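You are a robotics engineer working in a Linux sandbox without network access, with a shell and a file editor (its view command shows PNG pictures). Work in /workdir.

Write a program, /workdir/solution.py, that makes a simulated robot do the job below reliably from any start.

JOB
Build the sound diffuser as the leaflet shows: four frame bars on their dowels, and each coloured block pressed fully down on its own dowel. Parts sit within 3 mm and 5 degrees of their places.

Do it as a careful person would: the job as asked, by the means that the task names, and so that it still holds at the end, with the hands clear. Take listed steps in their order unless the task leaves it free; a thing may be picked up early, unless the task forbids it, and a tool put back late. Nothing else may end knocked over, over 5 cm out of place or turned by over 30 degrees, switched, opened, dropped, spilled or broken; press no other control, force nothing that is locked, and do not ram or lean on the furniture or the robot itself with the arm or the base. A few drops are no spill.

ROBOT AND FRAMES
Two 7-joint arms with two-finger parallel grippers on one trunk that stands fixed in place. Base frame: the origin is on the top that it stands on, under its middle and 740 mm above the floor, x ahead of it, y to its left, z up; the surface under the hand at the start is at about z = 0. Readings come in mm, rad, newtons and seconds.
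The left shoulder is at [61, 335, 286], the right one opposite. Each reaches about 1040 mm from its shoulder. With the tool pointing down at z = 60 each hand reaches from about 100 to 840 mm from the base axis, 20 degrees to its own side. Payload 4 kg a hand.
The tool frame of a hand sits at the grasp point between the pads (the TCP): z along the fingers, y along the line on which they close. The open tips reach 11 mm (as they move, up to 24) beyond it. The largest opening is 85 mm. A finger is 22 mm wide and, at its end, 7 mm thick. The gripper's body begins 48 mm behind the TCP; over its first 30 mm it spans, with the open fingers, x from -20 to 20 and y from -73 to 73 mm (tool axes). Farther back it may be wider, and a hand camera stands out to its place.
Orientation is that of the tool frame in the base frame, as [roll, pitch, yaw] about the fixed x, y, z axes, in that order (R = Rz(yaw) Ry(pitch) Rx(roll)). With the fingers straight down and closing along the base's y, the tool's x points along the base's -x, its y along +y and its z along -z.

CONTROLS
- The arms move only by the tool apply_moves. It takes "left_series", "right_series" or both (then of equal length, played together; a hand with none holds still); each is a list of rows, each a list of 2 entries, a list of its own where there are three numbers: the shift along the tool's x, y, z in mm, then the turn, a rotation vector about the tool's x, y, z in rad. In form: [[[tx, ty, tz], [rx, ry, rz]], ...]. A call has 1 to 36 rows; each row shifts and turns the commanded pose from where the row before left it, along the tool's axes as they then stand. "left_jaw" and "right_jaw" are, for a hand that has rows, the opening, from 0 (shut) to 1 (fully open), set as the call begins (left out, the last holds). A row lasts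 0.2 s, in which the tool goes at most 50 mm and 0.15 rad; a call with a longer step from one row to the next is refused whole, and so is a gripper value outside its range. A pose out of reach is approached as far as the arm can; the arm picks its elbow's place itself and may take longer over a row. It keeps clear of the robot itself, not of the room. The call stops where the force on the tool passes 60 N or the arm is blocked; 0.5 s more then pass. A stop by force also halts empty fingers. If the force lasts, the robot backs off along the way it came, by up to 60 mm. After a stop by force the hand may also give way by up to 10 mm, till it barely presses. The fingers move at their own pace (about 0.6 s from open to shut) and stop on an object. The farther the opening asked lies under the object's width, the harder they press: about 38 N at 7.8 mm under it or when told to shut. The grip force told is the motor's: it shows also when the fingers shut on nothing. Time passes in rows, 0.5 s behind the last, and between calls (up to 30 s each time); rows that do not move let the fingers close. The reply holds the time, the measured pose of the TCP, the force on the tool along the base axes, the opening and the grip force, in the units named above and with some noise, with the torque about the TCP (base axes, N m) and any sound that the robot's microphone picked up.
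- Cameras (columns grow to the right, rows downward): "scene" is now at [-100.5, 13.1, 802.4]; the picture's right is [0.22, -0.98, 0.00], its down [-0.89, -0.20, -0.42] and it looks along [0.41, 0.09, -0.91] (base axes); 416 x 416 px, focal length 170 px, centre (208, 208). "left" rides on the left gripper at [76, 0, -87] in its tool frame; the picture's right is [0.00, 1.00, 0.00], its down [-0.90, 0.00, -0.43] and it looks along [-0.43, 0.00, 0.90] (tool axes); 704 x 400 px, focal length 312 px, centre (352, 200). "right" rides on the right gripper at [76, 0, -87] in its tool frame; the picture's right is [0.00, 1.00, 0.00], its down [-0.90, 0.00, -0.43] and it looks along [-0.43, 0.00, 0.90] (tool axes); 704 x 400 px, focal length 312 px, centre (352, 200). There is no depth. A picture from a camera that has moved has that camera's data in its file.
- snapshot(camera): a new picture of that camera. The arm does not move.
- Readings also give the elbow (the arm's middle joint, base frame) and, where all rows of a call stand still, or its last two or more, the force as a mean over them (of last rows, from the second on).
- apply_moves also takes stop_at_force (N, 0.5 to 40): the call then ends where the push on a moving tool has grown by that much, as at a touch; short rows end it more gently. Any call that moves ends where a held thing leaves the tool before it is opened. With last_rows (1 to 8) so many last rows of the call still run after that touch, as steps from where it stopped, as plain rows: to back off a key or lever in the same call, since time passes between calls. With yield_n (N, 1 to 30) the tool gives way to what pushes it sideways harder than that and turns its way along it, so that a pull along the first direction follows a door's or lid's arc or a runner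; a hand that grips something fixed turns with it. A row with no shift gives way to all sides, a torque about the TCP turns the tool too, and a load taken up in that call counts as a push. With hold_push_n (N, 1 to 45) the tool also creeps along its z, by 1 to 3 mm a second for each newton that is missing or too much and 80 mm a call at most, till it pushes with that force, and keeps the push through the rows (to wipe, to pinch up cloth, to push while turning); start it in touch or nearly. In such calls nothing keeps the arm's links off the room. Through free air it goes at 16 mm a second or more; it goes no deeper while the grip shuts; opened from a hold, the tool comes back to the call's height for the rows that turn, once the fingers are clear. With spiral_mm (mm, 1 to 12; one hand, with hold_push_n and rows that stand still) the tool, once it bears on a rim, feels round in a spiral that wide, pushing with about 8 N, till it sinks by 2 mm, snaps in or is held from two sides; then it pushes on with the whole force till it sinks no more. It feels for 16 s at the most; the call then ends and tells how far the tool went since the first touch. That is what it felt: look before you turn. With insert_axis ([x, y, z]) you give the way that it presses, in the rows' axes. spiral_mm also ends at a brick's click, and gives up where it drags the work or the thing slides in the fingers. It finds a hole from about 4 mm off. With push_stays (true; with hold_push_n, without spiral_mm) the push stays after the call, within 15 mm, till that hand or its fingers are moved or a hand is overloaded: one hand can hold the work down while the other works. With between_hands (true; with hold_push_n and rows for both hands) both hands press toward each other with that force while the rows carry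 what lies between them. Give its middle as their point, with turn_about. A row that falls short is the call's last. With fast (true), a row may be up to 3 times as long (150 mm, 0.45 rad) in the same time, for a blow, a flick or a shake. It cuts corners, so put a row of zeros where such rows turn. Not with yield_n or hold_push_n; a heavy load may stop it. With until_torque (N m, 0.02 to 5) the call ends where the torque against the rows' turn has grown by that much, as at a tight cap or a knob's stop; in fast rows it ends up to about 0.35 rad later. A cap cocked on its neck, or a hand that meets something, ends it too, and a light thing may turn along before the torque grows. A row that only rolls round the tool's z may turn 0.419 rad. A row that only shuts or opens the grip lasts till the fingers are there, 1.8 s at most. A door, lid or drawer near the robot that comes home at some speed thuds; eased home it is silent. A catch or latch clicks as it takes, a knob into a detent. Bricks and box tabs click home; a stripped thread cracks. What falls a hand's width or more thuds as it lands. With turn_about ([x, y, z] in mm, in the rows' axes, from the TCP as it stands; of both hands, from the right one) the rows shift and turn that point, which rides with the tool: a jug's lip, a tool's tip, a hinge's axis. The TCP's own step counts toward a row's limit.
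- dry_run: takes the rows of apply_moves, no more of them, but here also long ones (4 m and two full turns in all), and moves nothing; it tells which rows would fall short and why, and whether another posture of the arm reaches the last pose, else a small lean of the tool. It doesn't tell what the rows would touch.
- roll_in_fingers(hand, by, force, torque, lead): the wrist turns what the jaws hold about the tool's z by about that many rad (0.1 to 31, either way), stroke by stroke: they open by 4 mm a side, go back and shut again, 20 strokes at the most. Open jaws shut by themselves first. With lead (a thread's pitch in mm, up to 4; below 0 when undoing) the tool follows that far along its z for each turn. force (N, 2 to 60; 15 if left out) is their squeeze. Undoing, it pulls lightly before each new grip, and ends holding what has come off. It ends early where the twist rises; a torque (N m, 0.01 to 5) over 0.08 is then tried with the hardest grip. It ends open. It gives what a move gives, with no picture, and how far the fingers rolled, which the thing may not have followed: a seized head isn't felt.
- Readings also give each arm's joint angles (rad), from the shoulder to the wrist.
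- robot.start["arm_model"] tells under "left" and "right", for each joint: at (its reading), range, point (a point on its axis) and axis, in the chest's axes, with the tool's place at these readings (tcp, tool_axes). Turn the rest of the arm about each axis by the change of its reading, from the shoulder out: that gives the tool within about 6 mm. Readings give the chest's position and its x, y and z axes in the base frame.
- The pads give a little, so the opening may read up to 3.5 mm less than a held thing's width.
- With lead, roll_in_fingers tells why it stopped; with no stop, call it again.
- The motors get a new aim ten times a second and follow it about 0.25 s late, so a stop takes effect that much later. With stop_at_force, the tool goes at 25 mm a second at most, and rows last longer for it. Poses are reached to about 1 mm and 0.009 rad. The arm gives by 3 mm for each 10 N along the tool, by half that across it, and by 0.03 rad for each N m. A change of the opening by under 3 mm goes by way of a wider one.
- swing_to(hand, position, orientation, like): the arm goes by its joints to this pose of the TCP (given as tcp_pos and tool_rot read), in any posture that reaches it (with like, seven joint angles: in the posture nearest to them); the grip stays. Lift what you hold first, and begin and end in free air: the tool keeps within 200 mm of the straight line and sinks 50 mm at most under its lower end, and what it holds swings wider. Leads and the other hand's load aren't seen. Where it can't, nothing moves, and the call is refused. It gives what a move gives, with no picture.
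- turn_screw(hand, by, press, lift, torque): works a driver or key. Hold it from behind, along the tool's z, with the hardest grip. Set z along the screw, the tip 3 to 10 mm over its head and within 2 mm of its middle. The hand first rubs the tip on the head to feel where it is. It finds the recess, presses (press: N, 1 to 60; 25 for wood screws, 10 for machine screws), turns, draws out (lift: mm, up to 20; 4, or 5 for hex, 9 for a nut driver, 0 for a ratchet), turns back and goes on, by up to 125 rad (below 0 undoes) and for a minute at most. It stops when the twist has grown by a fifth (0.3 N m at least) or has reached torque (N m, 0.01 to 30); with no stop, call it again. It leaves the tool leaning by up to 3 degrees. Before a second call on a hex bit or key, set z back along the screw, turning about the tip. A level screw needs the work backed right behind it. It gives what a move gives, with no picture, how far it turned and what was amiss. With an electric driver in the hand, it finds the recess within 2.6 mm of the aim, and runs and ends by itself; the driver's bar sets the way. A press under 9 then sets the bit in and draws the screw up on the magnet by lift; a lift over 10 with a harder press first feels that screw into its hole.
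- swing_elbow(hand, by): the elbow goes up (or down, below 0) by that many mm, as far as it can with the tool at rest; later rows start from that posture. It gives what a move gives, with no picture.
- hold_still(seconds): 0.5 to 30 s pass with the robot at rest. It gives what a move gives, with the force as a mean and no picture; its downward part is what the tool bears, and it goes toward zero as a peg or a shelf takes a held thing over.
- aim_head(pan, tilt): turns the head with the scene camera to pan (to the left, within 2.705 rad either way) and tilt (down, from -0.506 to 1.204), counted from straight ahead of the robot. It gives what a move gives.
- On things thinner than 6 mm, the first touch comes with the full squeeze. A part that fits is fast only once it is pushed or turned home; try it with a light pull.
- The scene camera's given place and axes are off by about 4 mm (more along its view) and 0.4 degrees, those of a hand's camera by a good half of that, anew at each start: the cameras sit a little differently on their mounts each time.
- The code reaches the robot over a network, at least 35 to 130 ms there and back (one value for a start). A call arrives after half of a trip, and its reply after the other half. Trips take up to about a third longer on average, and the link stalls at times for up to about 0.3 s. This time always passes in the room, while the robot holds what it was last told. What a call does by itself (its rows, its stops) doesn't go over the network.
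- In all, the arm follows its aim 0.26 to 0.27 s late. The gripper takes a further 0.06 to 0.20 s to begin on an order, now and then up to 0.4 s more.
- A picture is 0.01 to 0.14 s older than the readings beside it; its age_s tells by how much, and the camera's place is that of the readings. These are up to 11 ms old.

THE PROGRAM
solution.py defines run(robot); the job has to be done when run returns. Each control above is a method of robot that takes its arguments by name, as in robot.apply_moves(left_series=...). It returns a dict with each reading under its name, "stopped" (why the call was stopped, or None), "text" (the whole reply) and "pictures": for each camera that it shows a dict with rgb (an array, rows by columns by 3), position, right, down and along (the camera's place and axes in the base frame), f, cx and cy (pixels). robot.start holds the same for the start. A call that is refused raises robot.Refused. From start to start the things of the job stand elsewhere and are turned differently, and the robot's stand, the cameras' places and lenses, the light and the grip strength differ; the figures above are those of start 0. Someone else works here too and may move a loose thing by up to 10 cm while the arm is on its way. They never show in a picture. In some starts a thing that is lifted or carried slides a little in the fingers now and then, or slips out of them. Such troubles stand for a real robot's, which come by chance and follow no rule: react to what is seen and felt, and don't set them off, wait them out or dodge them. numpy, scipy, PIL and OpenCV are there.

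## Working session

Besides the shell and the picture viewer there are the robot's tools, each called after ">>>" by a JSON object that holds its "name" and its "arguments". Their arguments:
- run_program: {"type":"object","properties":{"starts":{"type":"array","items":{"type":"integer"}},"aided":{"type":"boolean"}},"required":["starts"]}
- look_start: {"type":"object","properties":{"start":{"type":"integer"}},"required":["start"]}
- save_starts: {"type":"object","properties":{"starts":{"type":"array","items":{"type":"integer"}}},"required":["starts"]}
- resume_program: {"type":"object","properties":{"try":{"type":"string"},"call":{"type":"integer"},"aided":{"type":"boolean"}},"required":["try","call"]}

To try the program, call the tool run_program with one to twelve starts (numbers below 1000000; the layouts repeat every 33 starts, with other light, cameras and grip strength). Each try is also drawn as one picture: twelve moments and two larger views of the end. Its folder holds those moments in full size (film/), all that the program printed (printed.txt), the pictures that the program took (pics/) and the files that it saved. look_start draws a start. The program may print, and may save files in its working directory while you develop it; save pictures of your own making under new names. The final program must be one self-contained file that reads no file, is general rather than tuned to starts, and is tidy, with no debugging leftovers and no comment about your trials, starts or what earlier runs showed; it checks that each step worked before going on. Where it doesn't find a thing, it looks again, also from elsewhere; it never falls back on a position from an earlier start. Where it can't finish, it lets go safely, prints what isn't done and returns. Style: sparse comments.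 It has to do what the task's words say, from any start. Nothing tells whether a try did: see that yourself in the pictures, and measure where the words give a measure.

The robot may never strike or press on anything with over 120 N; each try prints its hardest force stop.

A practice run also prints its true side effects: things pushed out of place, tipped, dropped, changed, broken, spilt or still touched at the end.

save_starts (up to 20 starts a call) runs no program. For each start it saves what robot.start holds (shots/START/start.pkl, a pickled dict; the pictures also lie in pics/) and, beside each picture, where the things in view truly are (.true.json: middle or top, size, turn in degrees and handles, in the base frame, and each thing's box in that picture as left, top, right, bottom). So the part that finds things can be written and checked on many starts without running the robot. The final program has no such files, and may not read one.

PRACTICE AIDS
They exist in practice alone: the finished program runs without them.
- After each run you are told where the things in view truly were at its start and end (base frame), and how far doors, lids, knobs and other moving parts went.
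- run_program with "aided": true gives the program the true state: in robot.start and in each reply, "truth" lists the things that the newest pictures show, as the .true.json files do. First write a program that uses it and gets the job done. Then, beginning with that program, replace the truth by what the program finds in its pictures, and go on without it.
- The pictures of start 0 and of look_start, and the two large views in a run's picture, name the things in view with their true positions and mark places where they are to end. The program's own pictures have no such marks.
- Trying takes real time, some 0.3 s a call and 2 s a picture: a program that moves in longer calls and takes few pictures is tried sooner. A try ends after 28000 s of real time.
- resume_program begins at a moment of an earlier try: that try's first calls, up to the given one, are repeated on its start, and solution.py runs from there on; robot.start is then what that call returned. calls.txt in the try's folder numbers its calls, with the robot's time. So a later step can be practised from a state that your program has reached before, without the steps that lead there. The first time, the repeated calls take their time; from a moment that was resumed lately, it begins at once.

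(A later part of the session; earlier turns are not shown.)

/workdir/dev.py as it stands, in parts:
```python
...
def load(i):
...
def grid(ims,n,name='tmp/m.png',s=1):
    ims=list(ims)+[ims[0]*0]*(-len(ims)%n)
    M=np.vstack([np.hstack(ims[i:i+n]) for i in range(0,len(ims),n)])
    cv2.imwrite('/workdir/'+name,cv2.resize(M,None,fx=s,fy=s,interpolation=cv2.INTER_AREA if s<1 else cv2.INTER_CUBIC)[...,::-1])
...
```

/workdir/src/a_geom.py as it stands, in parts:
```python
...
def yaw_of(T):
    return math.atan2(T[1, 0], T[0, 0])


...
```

View /workdir/tmp/m.png

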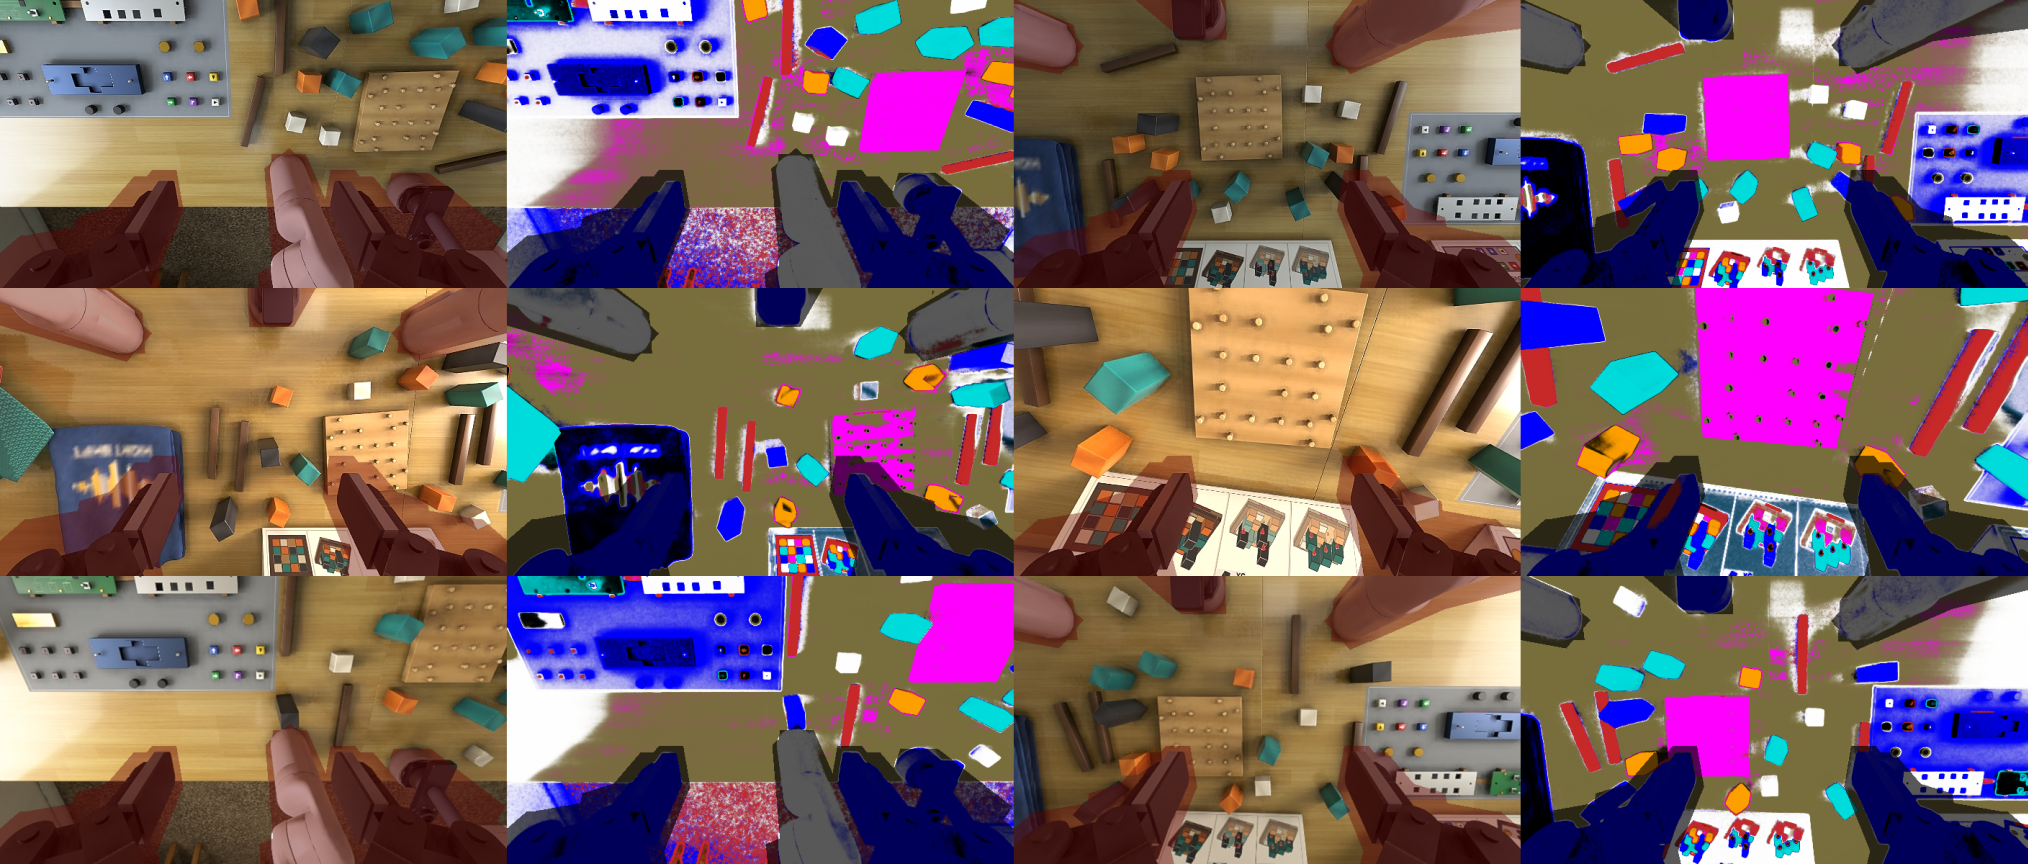

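```bash
cd /workdir; ls; cat src/a_geom.py; cat src/b_view.py; cat colours.txt
```

```text
ba0.py
col0.py
colours.txt
core.py
data
dev.py
fitcol.py
lib0.py
lib1.py
mont.py
pics
runs
shots
solution.py
src
start0
tmp
truth0.py
vis0.py
"""Builds the sound diffuser tile: frame bars first, then the blocks from the shortest to the tallest."""
import itertools
import math

import cv2
import numpy as np
from scipy import ndimage
from scipy.spatial.transform import Rotation

PI = math.pi
HANDS = ("left", "right")

# The kit, in mm. PATTERN is the leaflet's view from above, with the board's label at the bottom.
PATTERN = (("black", "orange", "teal", "white"),
           ("white", "teal", None, "black"),
           ("teal", "black", "orange", "teal"),
           ("orange", None, "white", "orange"))
SIZE = {"bar": (168, 18, 18), "white": (36, 36, 35), "orange": (36, 36, 60), "teal": (36, 36, 85),
        "black": (36, 36, 110), "board": (187, 187, 20)}
STEPS = ("bar", "white", "orange", "teal", "black")
PITCH = 37.4
BAR_PLACE = (-9.1, 84.3)
BAR_HOLES = (-54.7, 54.7)
BOARD_TOP, DOWEL_TOP, DOWEL_RADIUS, BEVEL = 20.0, 30.0, 3.4, 0.35

# The robot, in mm.
SHOULDER = {"left": np.array([60.0, 330.0, 286.0]), "right": np.array([60.0, -330.0, 286.0])}
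UPPER_ARM, FOREARM, WRIST = 420.8, 314.4, 309.5
CAMERA_PLACE = {"left": (75.8, 0.0, -86.6), "right": (75.7, 0.0, -88.4)}
CAMERA_TILT = 0.4449


def pose(at=(0, 0, 0), turn=(0, 0, 0)):
    T = np.eye(4)
    T[:3, :3] = Rotation.from_rotvec(turn).as_matrix()
    T[:3, 3] = at
    return T


def flat(x, y, z, yaw):
    return pose((x, y, z), (0, 0, yaw))


def inv(T):
    out = np.eye(4)
    out[:3, :3] = T[:3, :3].T
    out[:3, 3] = -T[:3, :3].T @ T[:3, 3]
    return out


def carry(T, points):
    return np.asarray(points, float) @ T[:3, :3].T + T[:3, 3]


def yaw_of(T):
    return math.atan2(T[1, 0], T[0, 0])


def wrap(angle, period=2 * PI):
    return (angle + period / 2) % period - period / 2


def gap(A, B):
    return float(np.linalg.norm(A[:3, 3] - B[:3, 3]))


def angle(A, B):
    return float(Rotation.from_matrix(A[:3, :3].T @ B[:3, :3]).magnitude())


CORNERS = np.array(list(itertools.product((-1.0, 1.0), repeat=3)))


class Box:
    """A box with its middle and axes at T. A part's holes open toward its -z."""

    def __init__(self, T, size, kind=None):
        self.T, self.size, self.kind = T, np.array(size, float), kind

    def at(self, T):
        return Box(T, self.size, self.kind)

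    @property
    def middle(self):
        return self.T[:3, 3]

    @property
    def top(self):
        return float(self.corners()[:, 2].max())

    @property
    def bottom(self):
        return float(self.corners()[:, 2].min())

    def corners(self, grow=0.0):
        return carry(self.T, CORNERS * (self.size / 2 + grow))

    def distance(self, points):
        q = np.abs(carry(inv(self.T), points)) - self.size / 2
        return np.linalg.norm(np.maximum(q, 0), axis=-1) + np.minimum(q.max(-1), 0)

    def hides(self, eye, points, grow=0.0):
        back = inv(self.T)
        origin = carry(back, eye)
        ray = carry(back, points) - origin + 1e-9
        a, b = (-self.size / 2 - grow - origin) / ray, (self.size / 2 + grow - origin) / ray
        enter, leave = np.minimum(a, b).max(-1), np.maximum(a, b).min(-1)
        return (enter < leave) & (enter < 1) & (leave > 0)

    def surface(self, step):
        """Points on the faces, and the faces' normals."""
        points, normals = [], []
        for axis, sign in itertools.product(range(3), (-1, 1)):
            lines = [np.linspace(-s / 2, s / 2, math.ceil(s / step) + 1) for s in self.size]
            lines[axis] = [sign * self.size[axis] / 2]
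            face = np.stack(np.meshgrid(*lines), -1).reshape(-1, 3)
            points.append(carry(self.T, face))
            normals.append(np.tile(sign * self.T[:3, axis], (len(face), 1)))
        return np.vstack(points), np.vstack(normals)

    def edges(self, eye, step):
        """Points on the edges that face the eye, their directions, and which lie on the outline."""
        half = self.size / 2 - BEVEL
        local = carry(inv(self.T), eye)
        points, tangents, outline = [], [], []
        for axis, i, j in ((0, 1, 2), (1, 2, 0), (2, 0, 1)):
            along = np.linspace(-half[axis] + 2.5, half[axis] - 2.5, max(3, round(self.size[axis] / step)))
            for si, sj in itertools.product((-1, 1), repeat=2):
                facing = int(si * local[i] > half[i]) + int(sj * local[j] > half[j])
                if facing:
                    line = np.zeros((len(along), 3))
                    line[:, axis], line[:, i], line[:, j] = along, si * half[i], sj * half[j]
                    points.append(line)
                    tangents.append(np.tile(self.T[:3, axis], (len(along), 1)))
                    outline.append(np.full(len(along), facing == 1))
        return carry(self.T, np.vstack(points)), np.vstack(tangents), np.concatenate(outline)


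def span(x, y, z):
    return Box(pose([np.mean(r) for r in (x, y, z)]), [abs(r[1] - r[0]) for r in (x, y, z)])


def strut(a, b, width, thickness):
    """A box from a to b whose width lies level or, for a strut in the plane x = 0, along x."""
    a, b = np.asarray(a, float), np.asarray(b, float)
    z = (b - a) / np.linalg.norm(b - a)
    x = np.array([1.0, 0, 0]) if abs(z[0]) < 1e-6 else np.array([-z[1], z[0], 0]) / math.hypot(z[0], z[1])
    T = pose((a + b) / 2)
    T[:3, :3] = np.column_stack([x, np.cross(z, x), z])
    return Box(T, (width, thickness, np.linalg.norm(b - a)))


def tip_reach(width):
    """How far the fingertips lie beyond the TCP at this opening."""
    return math.sqrt(57.0 ** 2 - (width / 2 - 5.5) ** 2) - 32.9


def fingers(width):
    """The fingers and their links, in the tool frame."""
    y, tip = width / 2, tip_reach(width)
    out = []
    for s in (-1, 1):
        out += [span((-11, 11), (s * y, s * (y + 7.5)), (tip - 38, tip)),
                span((-11, 11), (s * (y + 7), s * (y + 14)), (tip - 40, tip - 6)),
                strut((0, s * (y + 7), tip - 38), (0, s * 13, -88), 39, 13),
                strut((0, s * (y + 5), tip - 43), (0, s * (y + 30), tip - 50), 27, 11),
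                strut((0, s * (y + 26), tip - 45), (0, s * (56 + 0.14 * width), tip - 102), 27, 13)]
    return out


HAND_BODY = (span((-20, 20), (-40, 40), (-80, -48)), span((-38, 38), (-40, 40), (-330, -78)),
             span((-57, -35), (-20, 20), (-126, -79)), span((35, 96), (-23, 23), (-120, -76)))
ROBOT_FEET = (span((15, 105), (285, 375), (0, 160)), span((15, 105), (-375, -285), (0, 160)),
              span((-75, 42), (-45, 45), (0, 190)))


def kit_places():
    """Each part's place on the board, in the order of the leaflet's steps."""
    places = [Box(flat(0, 0, 0, k * PI / 2) @ flat(*BAR_PLACE, BOARD_TOP + 9, 0), SIZE["bar"], "bar")
              for k in range(4)]
    for kind, (row, col) in itertools.product(STEPS, np.ndindex(4, 4)):
        if PATTERN[row][col] == kind:
            T = flat((col - 1.5) * PITCH, (1.5 - row) * PITCH, BOARD_TOP + SIZE[kind][2] / 2, 0)
            places.append(Box(T, SIZE[kind], kind))
    return places


def holes(part):
    offsets = BAR_HOLES if part.kind == "bar" else (0.0,)
    return carry(part.T, [(x, 0, -part.size[2] / 2) for x in offsets])


PLACES = kit_places()
PLATE = Box(flat(0, 0, BOARD_TOP / 2, 0), SIZE["board"], "board")


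# Colours as (log R/G, log G/B, log G) relative to the table's: mean, spreads, correlations (12, 13, 23).
COLOURS = {
#COL#
}
OTHER_COLOUR = 0.02


def log_colour(rgb):
    r, g, b = np.moveaxis(np.log(cv2.GaussianBlur(rgb, (0, 0), 0.7).astype(np.float32) + 4), -1, 0)
    return np.stack([r - g, g - b, g], -1)


def colour_odds(colour):
    """For each colour class, how likely each pixel belongs to it."""
    density = {}
    for name, (mean, spread, (ab, ac, bc)) in COLOURS.items():
        cov = np.outer(spread, spread) * np.array([[1, ab, ac], [ab, 1, bc], [ac, bc, 1]])
        white = np.linalg.inv(np.linalg.cholesky(cov)).astype(np.float32)
        d2 = np.square((colour - np.float32(mean)) @ white.T).sum(-1)
        density[name] = np.float32(0.07 / math.sqrt(np.linalg.det(cov))) * (1 + d2 / 7) ** -5
    total = sum(density.values()) + OTHER_COLOUR
    return {name: d / total for name, d in density.items()}


def sample(image, pixels, outside=0):
    """The image at (column, row) positions, counted from the picture's corner."""
    shape = pixels.shape[:-1]
    grid = (pixels.reshape(-1, 2) - 0.5).astype(np.float32)
    count = len(grid)
    grid = np.vstack([grid, np.zeros((512 - count % 512, 2), np.float32)]).reshape(-1, 512, 2)
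    out = cv2.remap(image, grid, None, cv2.INTER_LINEAR, borderValue=outside)
    return out.reshape(-1, *image.shape[2:])[:count].reshape(*shape, *image.shape[2:])


class Camera:
    """What has been learnt about a hand camera: how it sits on its mount and how it renders the table."""

    def __init__(self, hand):
        self.error = np.eye(4)
        self.table = None
        self.mount = pose(CAMERA_PLACE[hand], (0, -CAMERA_TILT, 0)) @ pose(turn=(0, 0, PI / 2))


class View:
    """A hand camera's picture, with the robot's own parts masked out."""

    def __init__(self, picture, camera, width, links):
        self.camera = camera
        self.rgb = np.ascontiguousarray(picture["rgb"])
        self.image = self.rgb.astype(np.float32)
        self.f, self.centre = picture["f"], np.array([picture["cx"], picture["cy"]])
        self.given = pose(picture["position"])
        self.given[:3, :3] = Rotation.from_matrix(
            np.column_stack([picture[k] for k in ("right", "down", "along")])).as_matrix()
        self.tool = self.given @ inv(camera.mount)
        self.fingers = [f.at(self.tool @ f.T) for f in fingers(width)]
        self.robot = self.cover(links, 4)
        self.clear = 1 - np.maximum(self.robot, self.cover(self.fingers, 2.5))
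        self._odds = None

    @property
    def T(self):
        return self.given @ self.camera.error

    @property
    def eye(self):
        return self.T[:3, 3]

    @property
    def odds(self):
        if self._odds is None:
            self._odds = colour_odds(log_colour(self.rgb) - self.camera.table)
        return self._odds

    def project(self, points, T=None):
        q = carry(inv(self.T if T is None else T), points)
        return q[..., :2] / np.maximum(q[..., 2:], 1.0) * self.f + self.centre

    def cover(self, boxes, grow=0.0):
        mask = np.zeros(self.rgb.shape[:2], np.float32)
        for box in boxes:
            points = box.at(box.T)
            points.size = box.size + 2 * grow
            points = points.surface(60)[0]
            points = points[carry(inv(self.T), points)[:, 2] > 12]
            if len(points) > 2:
                hull = cv2.convexHull(np.round((self.project(points) - 0.5) * 4).astype(np.int32))
                cv2.fillConvexPoly(mask, hull, 1.0, cv2.LINE_8, 2)
        return mask


def table_colour(views):
    points = np.stack(np.meshgrid(np.arange(90, 480, 6.0), np.arange(-260, 460, 6.0), [0.0]), -1).reshape(-1, 3)
    colours = []
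    for view in views:
        pixels = view.project(points)
        colours.append(sample(log_colour(view.rgb), pixels)[sample(view.clear, pixels) > 0.99])
    colours = np.vstack(colours)
    middle = np.median(colours, 0)
    return np.median(colours[np.abs(colours - middle)[:, :2] @ (3, 1) < 0.3], 0).astype(np.float32)


def arm_links(model, reading):
    """Boxes round the links of both arms, from their joint readings."""
    links = list(ROBOT_FEET[2:])
    for hand in HANDS:
        arm, T, joints = model[hand], pose(reading["chest position"]), []
        for at, point, axis, q in zip(arm["at"], arm["point"], arm["axis"], reading[hand + "_joint angles"]):
            joints.append(carry(T, point))
            T = T @ pose(point) @ pose(turn=np.multiply(axis, q - at)) @ pose(np.negative(point))
        foot = joints[0] * (1, 1, 0)
        for turn in (0, PI / 4):
            links.append(Box(flat(*foot[:2], 170, turn), (78, 78, 340)))
        links.append(strut(joints[1], joints[3], 110, 100))
    return links

    "table": ((-0.008, 0.014, -0.041), (0.032, 0.094, 0.206), (0.86, -0.6, -0.5)),
    "board": ((0.033, -0.018, 0.124), (0.02, 0.04, 0.134), (0.75, -0.73, -0.47)),
    "bar": ((0.086, -0.143, -0.675), (0.06, 0.122, 0.341), (0.85, -0.73, -0.81)),
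    "white": ((-0.128, -0.302, 0.29), (0.048, 0.097, 0.374), (0.96, -0.9, -0.9)),
    "orange": ((0.391, 0.387, -0.289), (0.063, 0.192, 0.342), (0.8, -0.75, -0.6)),
    "teal": ((-0.804, -0.357, -0.248), (0.183, 0.094, 0.349), (0.66, -0.47, -0.82)),
    "black": ((-0.099, -0.313, -0.922), (0.066, 0.144, 0.344), (0.92, -0.74, -0.69)),
```

```bash
cd /workdir; cat dev.py; cat fitcol.py; cat lib1.py; cat solution.py
```

```text
import sys,glob,pickle,numpy as np,cv2,time
from fitcol import build
open('/workdir/core.py','w').write(build())
from core import *
from col0 import truth
np.set_printoptions(precision=2,suppress=True,linewidth=170)
def load(i):
    D=pickle.load(open(f'/workdir/data/s{i}.pkl','rb'))
    cams={h:Camera(h) for h in HANDS};V=[]
    for p in D['shots']:
        v=View(p,cams[p['hand']],p['state'][p['hand']+'_width'],arm_links(D['start']['arm_model'],p['state']));v.tag=p['tag'];v.hand=p['hand'];V.append(v)
    for h in HANDS:cams[h].table=table_colour([v for v in V if v.hand==h and v.tag=='survey'])
    T=[]
    for t in truth(D):
        k=t['name'].split()[0];k={'frame':'bar','diffuser':'board'}.get(k,k)
        T.append(Box(flat(*t['centre'][:2],SIZE[k][2]/2,np.radians(t['yaw'])),SIZE[k],k))
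    return V,cams,T
IDS=[0,1,3,4,10,12,13,15,17,25,26,32]
PAL={'table':(120,110,60),'board':(255,0,255),'bar':(200,40,40),'white':(255,255,255),'orange':(255,160,0),'teal':(0,220,220),'black':(0,0,255)}
def oddsim(v): return (sum(v.odds[k][...,None]*np.array(c) for k,c in PAL.items())*(.35+.65*v.clear[...,None])).astype(np.uint8)
def grid(ims,n,name='tmp/m.png',s=1):
    ims=list(ims)+[ims[0]*0]*(-len(ims)%n)
    M=np.vstack([np.hstack(ims[i:i+n]) for i in range(0,len(ims),n)])
    cv2.imwrite('/workdir/'+name,cv2.resize(M,None,fx=s,fy=s,interpolation=cv2.INTER_AREA if s<1 else cv2.INTER_CUBIC)[...,::-1])
def fitcolours(sets):
    rng=np.random.default_rng(0);X={k:[] for k in PAL}
    for V,T in sets:
        for v in V:
            lab=np.zeros((400,704),np.uint8);K=list(PAL)
            for t in sorted(T,key=lambda t:-np.linalg.norm(t.middle-v.eye)-1000*(t.kind=='board')):
                m=v.cover([t]).astype(np.uint8);lab[cv2.dilate(m,np.ones((5,5)))>0]=9;lab[cv2.erode(m,np.ones((5,5)))>0]=K.index(t.kind)
            r,u=np.mgrid[:400,:704];d=np.stack([(u-351.5)/v.f,(r-199.5)/v.f,np.ones_like(u)],-1)@v.T[:3,:3].T;P=v.eye-d*(v.eye[2]/d[...,2:])
            by=[t for t in T if t.kind=='board'][0].middle[1]
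            lab[(lab==0)&~((P[...,0]>30)&(P[...,0]<460)&(P[...,1]>by-330)&(P[...,1]<by+300))]=9
            lab[v.clear<1]=9;F=log_colour(v.rgb)-v.camera.table
            for j,k in enumerate(K):
                x=F[lab==j]
                if len(x)>50:X[k].append(x[rng.integers(len(x),size=200)])
    out=''
    for k in PAL:
        x=np.vstack(X[k]).astype(float);w=np.ones(len(x))
        for it in range(30):
            m=w@x/w.sum();C=((x-m).T*w)@(x-m)/w.sum();d2=((x-m)@np.linalg.inv(C)*(x-m)).sum(1);w=10/(7+d2)*(d2<30)
        s=np.sqrt(np.diag(C));R=C/np.outer(s,s);f=lambda a,n:tuple(round(float(q),n) for q in a)
        out+=f'    "{k}": ({f(m,3)}, {f(s,3)}, {f([R[0,1],R[0,2],R[1,2]],2)}),\n'
    open('/workdir/colours.txt','w').write(out);print(out)
import sys,glob,pickle,numpy as np,cv2
def build(col=None):
    s=''.join(open(f).read() for f in sorted(glob.glob('/workdir/src/*.py')))
    return s.replace('#COL#',open('/workdir/colours.txt').read().rstrip('\n'))
import numpy as np, math, pickle
from scipy.spatial.transform import Rotation as Ro
def rotm(r): return Ro.from_euler('xyz',r).as_matrix()
def down(yaw,tilt=0.0):
    return Ro.from_euler('z',yaw).as_matrix()@Ro.from_euler('y',tilt).as_matrix()@np.diag([-1.,1,-1])
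class B:
    def __init__(s,robot):
        s.r=robot; s.st=robot.start; s.shots=[]; s.log=open('log.txt','w')
        s.cmd={h:np.array([*s.st[h+'_tcp_pos'],0,0]) for h in('left','right')}
    def pose(s,h): return np.array(s.st[h+'_tcp_pos'],float),rotm(s.st[h+'_tool_rot'])
    def rows(s,a,b,step=48):
        n=max(1,math.ceil(max(np.linalg.norm((b-a)[:3])/step,np.linalg.norm((b-a)[3:])/.145)))
        W=np.linspace(a,b,n+1);out=[]
        for u,v in zip(W,W[1:]):
            Q=down(*u[3:]);out.append([(Q.T@(v-u)[:3]).tolist(),Ro.from_matrix(Q.T@down(*v[3:])).as_rotvec().tolist()])
        return out
    def go(s,h,p1,yaw=None,tilt=0,jaw=None,step=48,still=0,**k):
        b=np.array([*p1,s.cmd[h][3] if yaw is None else yaw,tilt],float)
        rows=s.rows(s.cmd[h],b,step)+[[[0,0,0],[0,0,0]]]*still
        while rows:
            a={h+'_series':rows[:36]};rows=rows[36:]
            if jaw is not None:a[h+'_jaw']=jaw
            s.st=s.r.apply_moves(**a,**k)
            ex={k:v for k,v in s.st.items() if k not in s.r.start and 'joints allow' not in k and 'mean force' not in k and k!='truth'}
            if ex:print('   EX',ex,file=s.log)
            if s.st['stopped']:break
        p,R=s.pose(h)
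        s.cmd[h]=b
        if s.st['stopped'] or 'short' in s.st['text']:
            y=math.atan2(-R[0,1],R[1,1]);y+=2*np.pi*round((b[3]-y)/2/np.pi)
            s.cmd[h]=np.array([*p,y,math.asin(-R[:,2]@[np.cos(y),np.sin(y),0])])
        print(h[0],np.round(b,2),'err',np.round(p-b[:3],1),np.round(1000*Ro.from_matrix(R@down(*b[3:]).T).as_rotvec()),s.st[h+'_wrist_force'],s.st[h+'_moment'],s.st[h+'_width'],s.st[h+'_joint angles'],s.st[h+'_elbow'][2],file=s.log,flush=True)
        return s.st
    def snap(s,h,tag=''):
        r=s.r.snapshot(camera=h); p=r['pictures'][h]; p['hand']=h; p['truth']=r.get('truth'); p['tag']=tag
        p['state']={k:v for k,v in s.st.items() if k not in('pictures','truth','text')}
        s.shots.append(p); return p
    def save(s): pickle.dump(dict(shots=s.shots,start=s.r.start),open('shots.pkl','wb'))
np.set_printoptions(suppress=True)
PI=math.pi
SH={'left':np.array([60.,330,286]),'right':np.array([60.,-330,286])}
def ik(h,P):
    R=down(*P[3:5]);w=np.array(P[:3])-309.5*R[:,2]-SH[h]
    a,b=420.8,314.4;d=np.linalg.norm(w);phi=math.atan2(w[1],w[0])
    q4=math.acos(np.clip((d*d-a*a-b*b)/(2*a*b),-1,1))
    q2=math.atan2(math.hypot(*w[:2]),w[2])-math.atan2(b*math.sin(q4),a+b*math.cos(q4))
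    q5,q6,g=(Ro.from_euler('ZY',[phi,q2+q4]).inv()*Ro.from_matrix(R)).as_euler('ZYZ')
    q7=g%(2*PI)-PI;s=1 if h=='left' else -1
    return [-s*phi,q2,0,q4,s*q5,q6,s*q7]
def home(b,h,P):
    b.st=b.r.swing_to(hand=h,position=list(P[:3]),orientation=Ro.from_matrix(down(*P[3:])).as_euler('xyz').tolist(),like=[float(x) for x in ik(h,P)])
    b.cmd[h]=np.array(P,float)
    print('swing',h,b.st[h+'_tcp_pos'],b.st[h+'_tool_rot'],b.st[h+'_joint angles'],np.round(ik(h,P),2),b.st['time'],{k:v for k,v in b.st.items() if k not in b.r.start and k!='truth'},file=b.log)
def elbow(b,h):
    b.st=b.r.swing_elbow(hand=h,by=150)
    print('elbow',h,b.st[h+'_tcp_pos'],b.st[h+'_joint angles'],b.st[h+'_elbow'][2],b.st['time'],{k:v for k,v in b.st.items() if k not in b.r.start and k!='truth'},file=b.log)
import numpy as np, math, pickle
from scipy.spatial.transform import Rotation as Ro
def rotm(r): return Ro.from_euler('xyz',r).as_matrix()
def down(yaw,tilt=0.0):
    return Ro.from_euler('z',yaw).as_matrix()@Ro.from_euler('y',tilt).as_matrix()@np.diag([-1.,1,-1])
class B:
    def __init__(s,robot):
        s.r=robot; s.st=robot.start; s.shots=[]; s.log=open('log.txt','w')
        s.cmd={h:np.array([*s.st[h+'_tcp_pos'],0,0]) for h in('left','right')}
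    def pose(s,h): return np.array(s.st[h+'_tcp_pos'],float),rotm(s.st[h+'_tool_rot'])
    def rows(s,a,b,step=48):
        n=max(1,math.ceil(max(np.linalg.norm((b-a)[:3])/step,np.linalg.norm((b-a)[3:])/.145)))
        W=np.linspace(a,b,n+1);out=[]
        for u,v in zip(W,W[1:]):
            Q=down(*u[3:]);out.append([(Q.T@(v-u)[:3]).tolist(),Ro.from_matrix(Q.T@down(*v[3:])).as_rotvec().tolist()])
        return out
    def go(s,h,p1,yaw=None,tilt=0,jaw=None,step=48,still=0,**k):
        b=np.array([*p1,s.cmd[h][3] if yaw is None else yaw,tilt],float)
        rows=s.rows(s.cmd[h],b,step)+[[[0,0,0],[0,0,0]]]*still
        while rows:
            a={h+'_series':rows[:36]};rows=rows[36:]
            if jaw is not None:a[h+'_jaw']=jaw
            s.st=s.r.apply_moves(**a,**k)
            ex={k:v for k,v in s.st.items() if k not in s.r.start and 'joints allow' not in k and 'mean force' not in k and k!='truth'}
            if ex:print('   EX',ex,file=s.log)
            if s.st['stopped']:break
        p,R=s.pose(h)
        s.cmd[h]=b
        if s.st['stopped'] or 'short' in s.st['text']:
            y=math.atan2(-R[0,1],R[1,1]);y+=2*np.pi*round((b[3]-y)/2/np.pi)
            s.cmd[h]=np.array([*p,y,math.asin(-R[:,2]@[np.cos(y),np.sin(y),0])])
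        print(h[0],np.round(b,2),'err',np.round(p-b[:3],1),np.round(1000*Ro.from_matrix(R@down(*b[3:]).T).as_rotvec()),s.st[h+'_wrist_force'],s.st[h+'_moment'],s.st[h+'_width'],s.st[h+'_joint angles'],s.st[h+'_elbow'][2],file=s.log,flush=True)
        return s.st
    def snap(s,h,tag=''):
        r=s.r.snapshot(camera=h); p=r['pictures'][h]; p['hand']=h; p['truth']=r.get('truth'); p['tag']=tag
        p['state']={k:v for k,v in s.st.items() if k not in('pictures','truth','text')}
        s.shots.append(p); return p
    def save(s): pickle.dump(dict(shots=s.shots,start=s.r.start),open('shots.pkl','wb'))
np.set_printoptions(suppress=True)
PI=math.pi
SH={'left':np.array([60.,330,286]),'right':np.array([60.,-330,286])}
def ik(h,P):
    R=down(*P[3:5]);w=np.array(P[:3])-309.5*R[:,2]-SH[h]
    a,b=420.8,314.4;d=np.linalg.norm(w);phi=math.atan2(w[1],w[0])
    q4=math.acos(np.clip((d*d-a*a-b*b)/(2*a*b),-1,1))
    q2=math.atan2(math.hypot(*w[:2]),w[2])-math.atan2(b*math.sin(q4),a+b*math.cos(q4))
    q5,q6,g=(Ro.from_euler('ZY',[phi,q2+q4]).inv()*Ro.from_matrix(R)).as_euler('ZYZ')
    q7=g%(2*PI)-PI;s=1 if h=='left' else -1
    return [-s*phi,q2,0,q4,s*q5,q6,s*q7]
def home(b,h,P):
    b.st=b.r.swing_to(hand=h,position=list(P[:3]),orientation=Ro.from_matrix(down(*P[3:])).as_euler('xyz').tolist(),like=[float(x) for x in ik(h,P)])
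    b.cmd[h]=np.array(P,float)
    print('swing',h,b.st[h+'_tcp_pos'],b.st[h+'_tool_rot'],b.st[h+'_joint angles'],np.round(ik(h,P),2),b.st['time'],{k:v for k,v in b.st.items() if k not in b.r.start and k!='truth'},file=b.log)
def elbow(b,h):
    b.st=b.r.swing_elbow(hand=h,by=150)
    print('elbow',h,b.st[h+'_tcp_pos'],b.st[h+'_joint angles'],b.st[h+'_elbow'][2],b.st['time'],{k:v for k,v in b.st.items() if k not in b.r.start and k!='truth'},file=b.log)
def run(robot):
    b=B(robot)
    tr=robot.start['truth']; tr=tr['things'] if isinstance(tr,dict) else tr
    c=[t for t in tr if 'board' in t['name']][0]['centre']
    for h in b.cmd: b.go(h,[min(b.cmd[h][0],450),b.cmd[h][1],400])
    home(b,'right',[230,-620,400,PI-.8,0]);home(b,'left',[230,620,400,PI+.8,0])
    for h,sg in(('left',1),('right',-1)):
        Y=lambda y:50+sg*y
        for P in((300,Y(370),420,PI,0),(480,Y(350),420,PI,0),(400,Y(90),420,PI-sg*PI,0),(250,Y(90),420,PI-sg*PI,.3)):
            b.go(h,P[:3],*P[3:]);b.snap(h,'survey')
        phi=math.atan2(c[1]-330*sg,c[0]-60)
        for yaw,z in((2.2,210),(.7,170),(-.9,210)):
            yaw=phi+PI-sg*yaw
            b.go(h,[c[0]+20*np.cos(yaw),c[1]+20*np.sin(yaw),z],yaw);b.snap(h,'cal')
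        elbow(b,h)
        b.go(h,[380,sg*300,380],PI)
        b.go(h,[230,620*sg,400],PI+sg*.8)
    b.save()
```

```bash
cd /workdir; cat vis0.py; cat ba0.py | head -80; cat col0.py | head -30; python -c "
from dev import *
V,c,T=load(0)
grid([v.rgb for v in V[:8]],2,s=1)
for t in T: print(t.kind,t.middle,np.degrees(yaw_of(t.T)).round())
"
```

```text
import numpy as np,cv2,pickle
from scipy.spatial.transform import Rotation as Ro
def camR(p): return np.array([p['right'],p['down'],p['along']],float)
def proj(p,X):
    q=(np.asarray(X,float)-p['position'])@camR(p).T
    return q[...,:2]/q[...,2:]*p['f']+[p['cx'],p['cy']]
def rect(p,c,yaw,z,half,res):
    n=int(2*half/res); u=(np.arange(n)-(n-1)/2)*res
    U,V=np.meshgrid(u,-u)
    X=np.stack([c[0]+U*np.cos(yaw)-V*np.sin(yaw),c[1]+U*np.sin(yaw)+V*np.cos(yaw),np.full_like(U,z)],-1)
    m=(proj(p,X)-0.5).astype(np.float32)
    return cv2.remap(p['rgb'],m[...,0],m[...,1],cv2.INTER_CUBIC)
from vis0 import *
from scipy.optimize import least_squares
np.set_printoptions(precision=2,suppress=True,linewidth=150)
S=pickle.load(open('runs/004_start0/shots.pkl','rb'))
for p in S[:11]:
    t,R=p['tool']; print(R.T@(p['position']-t),1000*Ro.from_matrix(camR(p)@R@np.array([[0,1,0],[-.9026,0,-.4305],[-.4305,0,.9026]]).T).as_rotvec())
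G=["KOTW","WT.K","TKOT","O.WO"]
D=[((c-1.5)*37,(1.5-r)*37) for r in range(4) for c in range(4) if G[r][c]!='.']
for k in range(4):
    a=k*np.pi/2;M=np.array([[np.cos(a),-np.sin(a)],[np.sin(a),np.cos(a)]])
    D+=[M@(-63,84),M@(45,84)]
D=np.array(D)
yaw=np.radians(-88);M=np.array([[np.cos(yaw),-np.sin(yaw)],[np.sin(yaw),np.cos(yaw)]])
res=0.2
th=np.linspace(0,2*np.pi,48,endpoint=False)
def ring(r):
    k=np.zeros((61,61),np.float32);yy,xx=np.mgrid[-30:31,-30:31]*res;d=np.hypot(xx,yy)
    a=np.exp(-((d-(r-.6))/.45)**2);b=np.exp(-((d-(r+.6))/.45)**2)
    return (a/a.sum()-b/b.sum()).astype(np.float32)
obs=[]
for i,p in enumerate(S[:11]):
    for j,d in enumerate(D):
        c=M@d+[219,79]
        u=proj(p,[*c,30])
        if not(12<u[0]<692 and 12<u[1]<388):continue
        im=rect(p,c,0,30,12,res).astype(np.float32).mean(2)
        if im.mean()<70 or im.min()<15: continue
        sc=[cv2.filter2D(np.log(im+5),-1,ring(r))[35:85,35:85] for r in(3.2,3.5,3.8)]
        k=np.argmax([s.max() for s in sc]);s=sc[1]
        y,x=np.unravel_index(s.argmax(),s.shape)
        X=[c[0]+(x+35-59.5)*res,c[1]-(y+35-59.5)*res,30]
        obs.append((i,j,*proj(p,X),k,s.max()))
obs=np.array(obs);print(len(obs),np.bincount(obs[:,4].astype(int)))
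I=obs[:,0].astype(int);J=obs[:,1].astype(int)
C0=np.array([[0,1,0],[-.9026,0,-.4305],[-.4305,0,.9026]])
def model(x,mode):
    out=np.zeros((len(obs),2))
    P=x[9:9+44].reshape(22,2)
    for i in set(I):
        p=S[i]
        if mode=='cam': c=p['position'];R=camR(p)
        else: t,Q=p['tool'];c=t+Q@[75,0,-86.5];R=C0@Q.T
        if mode=='free':
            e=x[53+6*i:59+6*i];c=c+e[:3];R=Ro.from_rotvec(e[3:]/1000).as_matrix()@R
        c=c+R.T@x[:3];R=Ro.from_rotvec(x[3:6]/1000).as_matrix()@R
        X=np.c_[(P[J[I==i]]+D[J[I==i]])@M.T+[219,79],np.full((I==i).sum(),30+x[6])]
        q=(X-c)@R.T;n=q[:,:2]/q[:,2:];n=n*(1+x[8]*.01*(n**2).sum(1,keepdims=True))
        out[I==i]=n*p['f']*(1+x[7]*.01)+[352,200]
    return (out-obs[:,2:4]).ravel()
for mode in('cam','tool','free'):
    r=least_squares(lambda x:np.r_[model(x,mode),x[53:]*.1,x[9:53]*.01],np.zeros(53+66),loss='soft_l1',f_scale=.3)
    e=model(r.x,mode);print(mode,'med',np.median(abs(e)),r.x[:9])
    print([np.median(abs(e.reshape(-1,2)[I==i])).round(2).item() for i in set(I)])
    if mode=='free':print(r.x[53:].reshape(-1,6))
    P=r.x[9:53].reshape(22,2)+D
    if mode!='tool':
        A=D-D.mean(0);Bb=P-P.mean(0);a=np.arctan2((A[:,0]*Bb[:,1]-A[:,1]*Bb[:,0]).sum(),(A*Bb).sum())
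        print(P.mean(0)-D.mean(0),np.degrees(a),((Bb@np.array([[np.cos(a),-np.sin(a)],[np.sin(a),np.cos(a)]]))+D.mean(0)).T)
from vis0 import *
import glob
def truth(D):
    out={}
    for t in [D['start'].get('truth')]+[p['truth'] for p in D['shots']]:
        if t is None: continue
        for x in (t['things'] if isinstance(t,dict) else t): out[(x['name'],tuple(x['centre']))]=x
    return list(out.values())
def corners(t):
    s=np.array(t['size'])/2;c=np.array(t['centre'],float);c[2]=s[2]
    if 'board' in t['name']:s[2]=c[2]=10
    return np.array([[x,y,z] for x in(-1,1) for y in(-1,1) for z in(-1,1)])*s@Ro.from_euler('z',t['yaw'],degrees=True).as_matrix().T+c
if __name__=='__main__':
  K=['whi','ora','tea','bla','fra','dif','tab'];col=[(120,120,120),(0,120,255),(150,150,0),(0,0,0),(30,50,160),(255,0,255),(0,200,0)]
  pl=np.full((700,2100,3),255,np.uint8);rng=np.random.default_rng(0);AL=[]
  for f in sorted(glob.glob('data/s*.pkl')):
    D=pickle.load(open(f,'rb'));T=truth(D);line=[]
    for p in D['shots']:
        lab=np.full((400,704),6,np.uint8)
        for t in sorted(T,key=lambda t:-np.linalg.norm(t['centre']-p['position'])-1000*('board' in t['name'])):
            c=corners(t)
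            if ((c-p['position'])@p['along']).min()<30:continue
            h=cv2.convexHull(np.round(proj(p,c)-.5).astype(np.int32))
            cv2.fillConvexPoly(lab,h,K.index(t['name'][:3]));cv2.polylines(lab,[h],True,9,6)
        lab[228:]=9
        v,u=np.mgrid[:400,:704];d=np.stack([(u-351.5)/p['f'],(v-199.5)/p['f'],np.ones_like(u)],-1)@camR(p);X=p['position']-d*(p['position'][2]/d[...,2:])
        lab[(lab==6)&~((X[...,0]>130)&(X[...,0]<460)&(X[...,1]>-250)&(X[...,1]<420))]=9
        L=np.log(cv2.GaussianBlur(p['rgb'],(0,0),.7)+4.)
        F=np.stack([L[...,0]-L[...,1],L[...,1]-L[...,2],L[...,1]],-1)
        if (lab==6).sum()<3000:continue
board [219.  79.  10.] -88.0
bar [389. 366.   9.] -179.0
bar [  87. -141.    9.] -74.0
bar [219. 422.   9.] 166.0
bar [ 399. -231.    9.] 2.0
white [166.  238.   17.5] -93.0
white [441.   32.   17.5] 12.0
white [200.  322.   17.5] -11.0
orange [ 274. -167.   30.] -87.0
orange [427. 429.  30.] -167.0
orange [309. -89.  30.] -103.0
orange [294. 305.  30.] -93.0
teal [387.  -45.   42.5] 118.0
teal [295.  242.   42.5] -113.0
teal [368.   75.   42.5] 133.0
teal [408.  208.   42.5] -155.0
```

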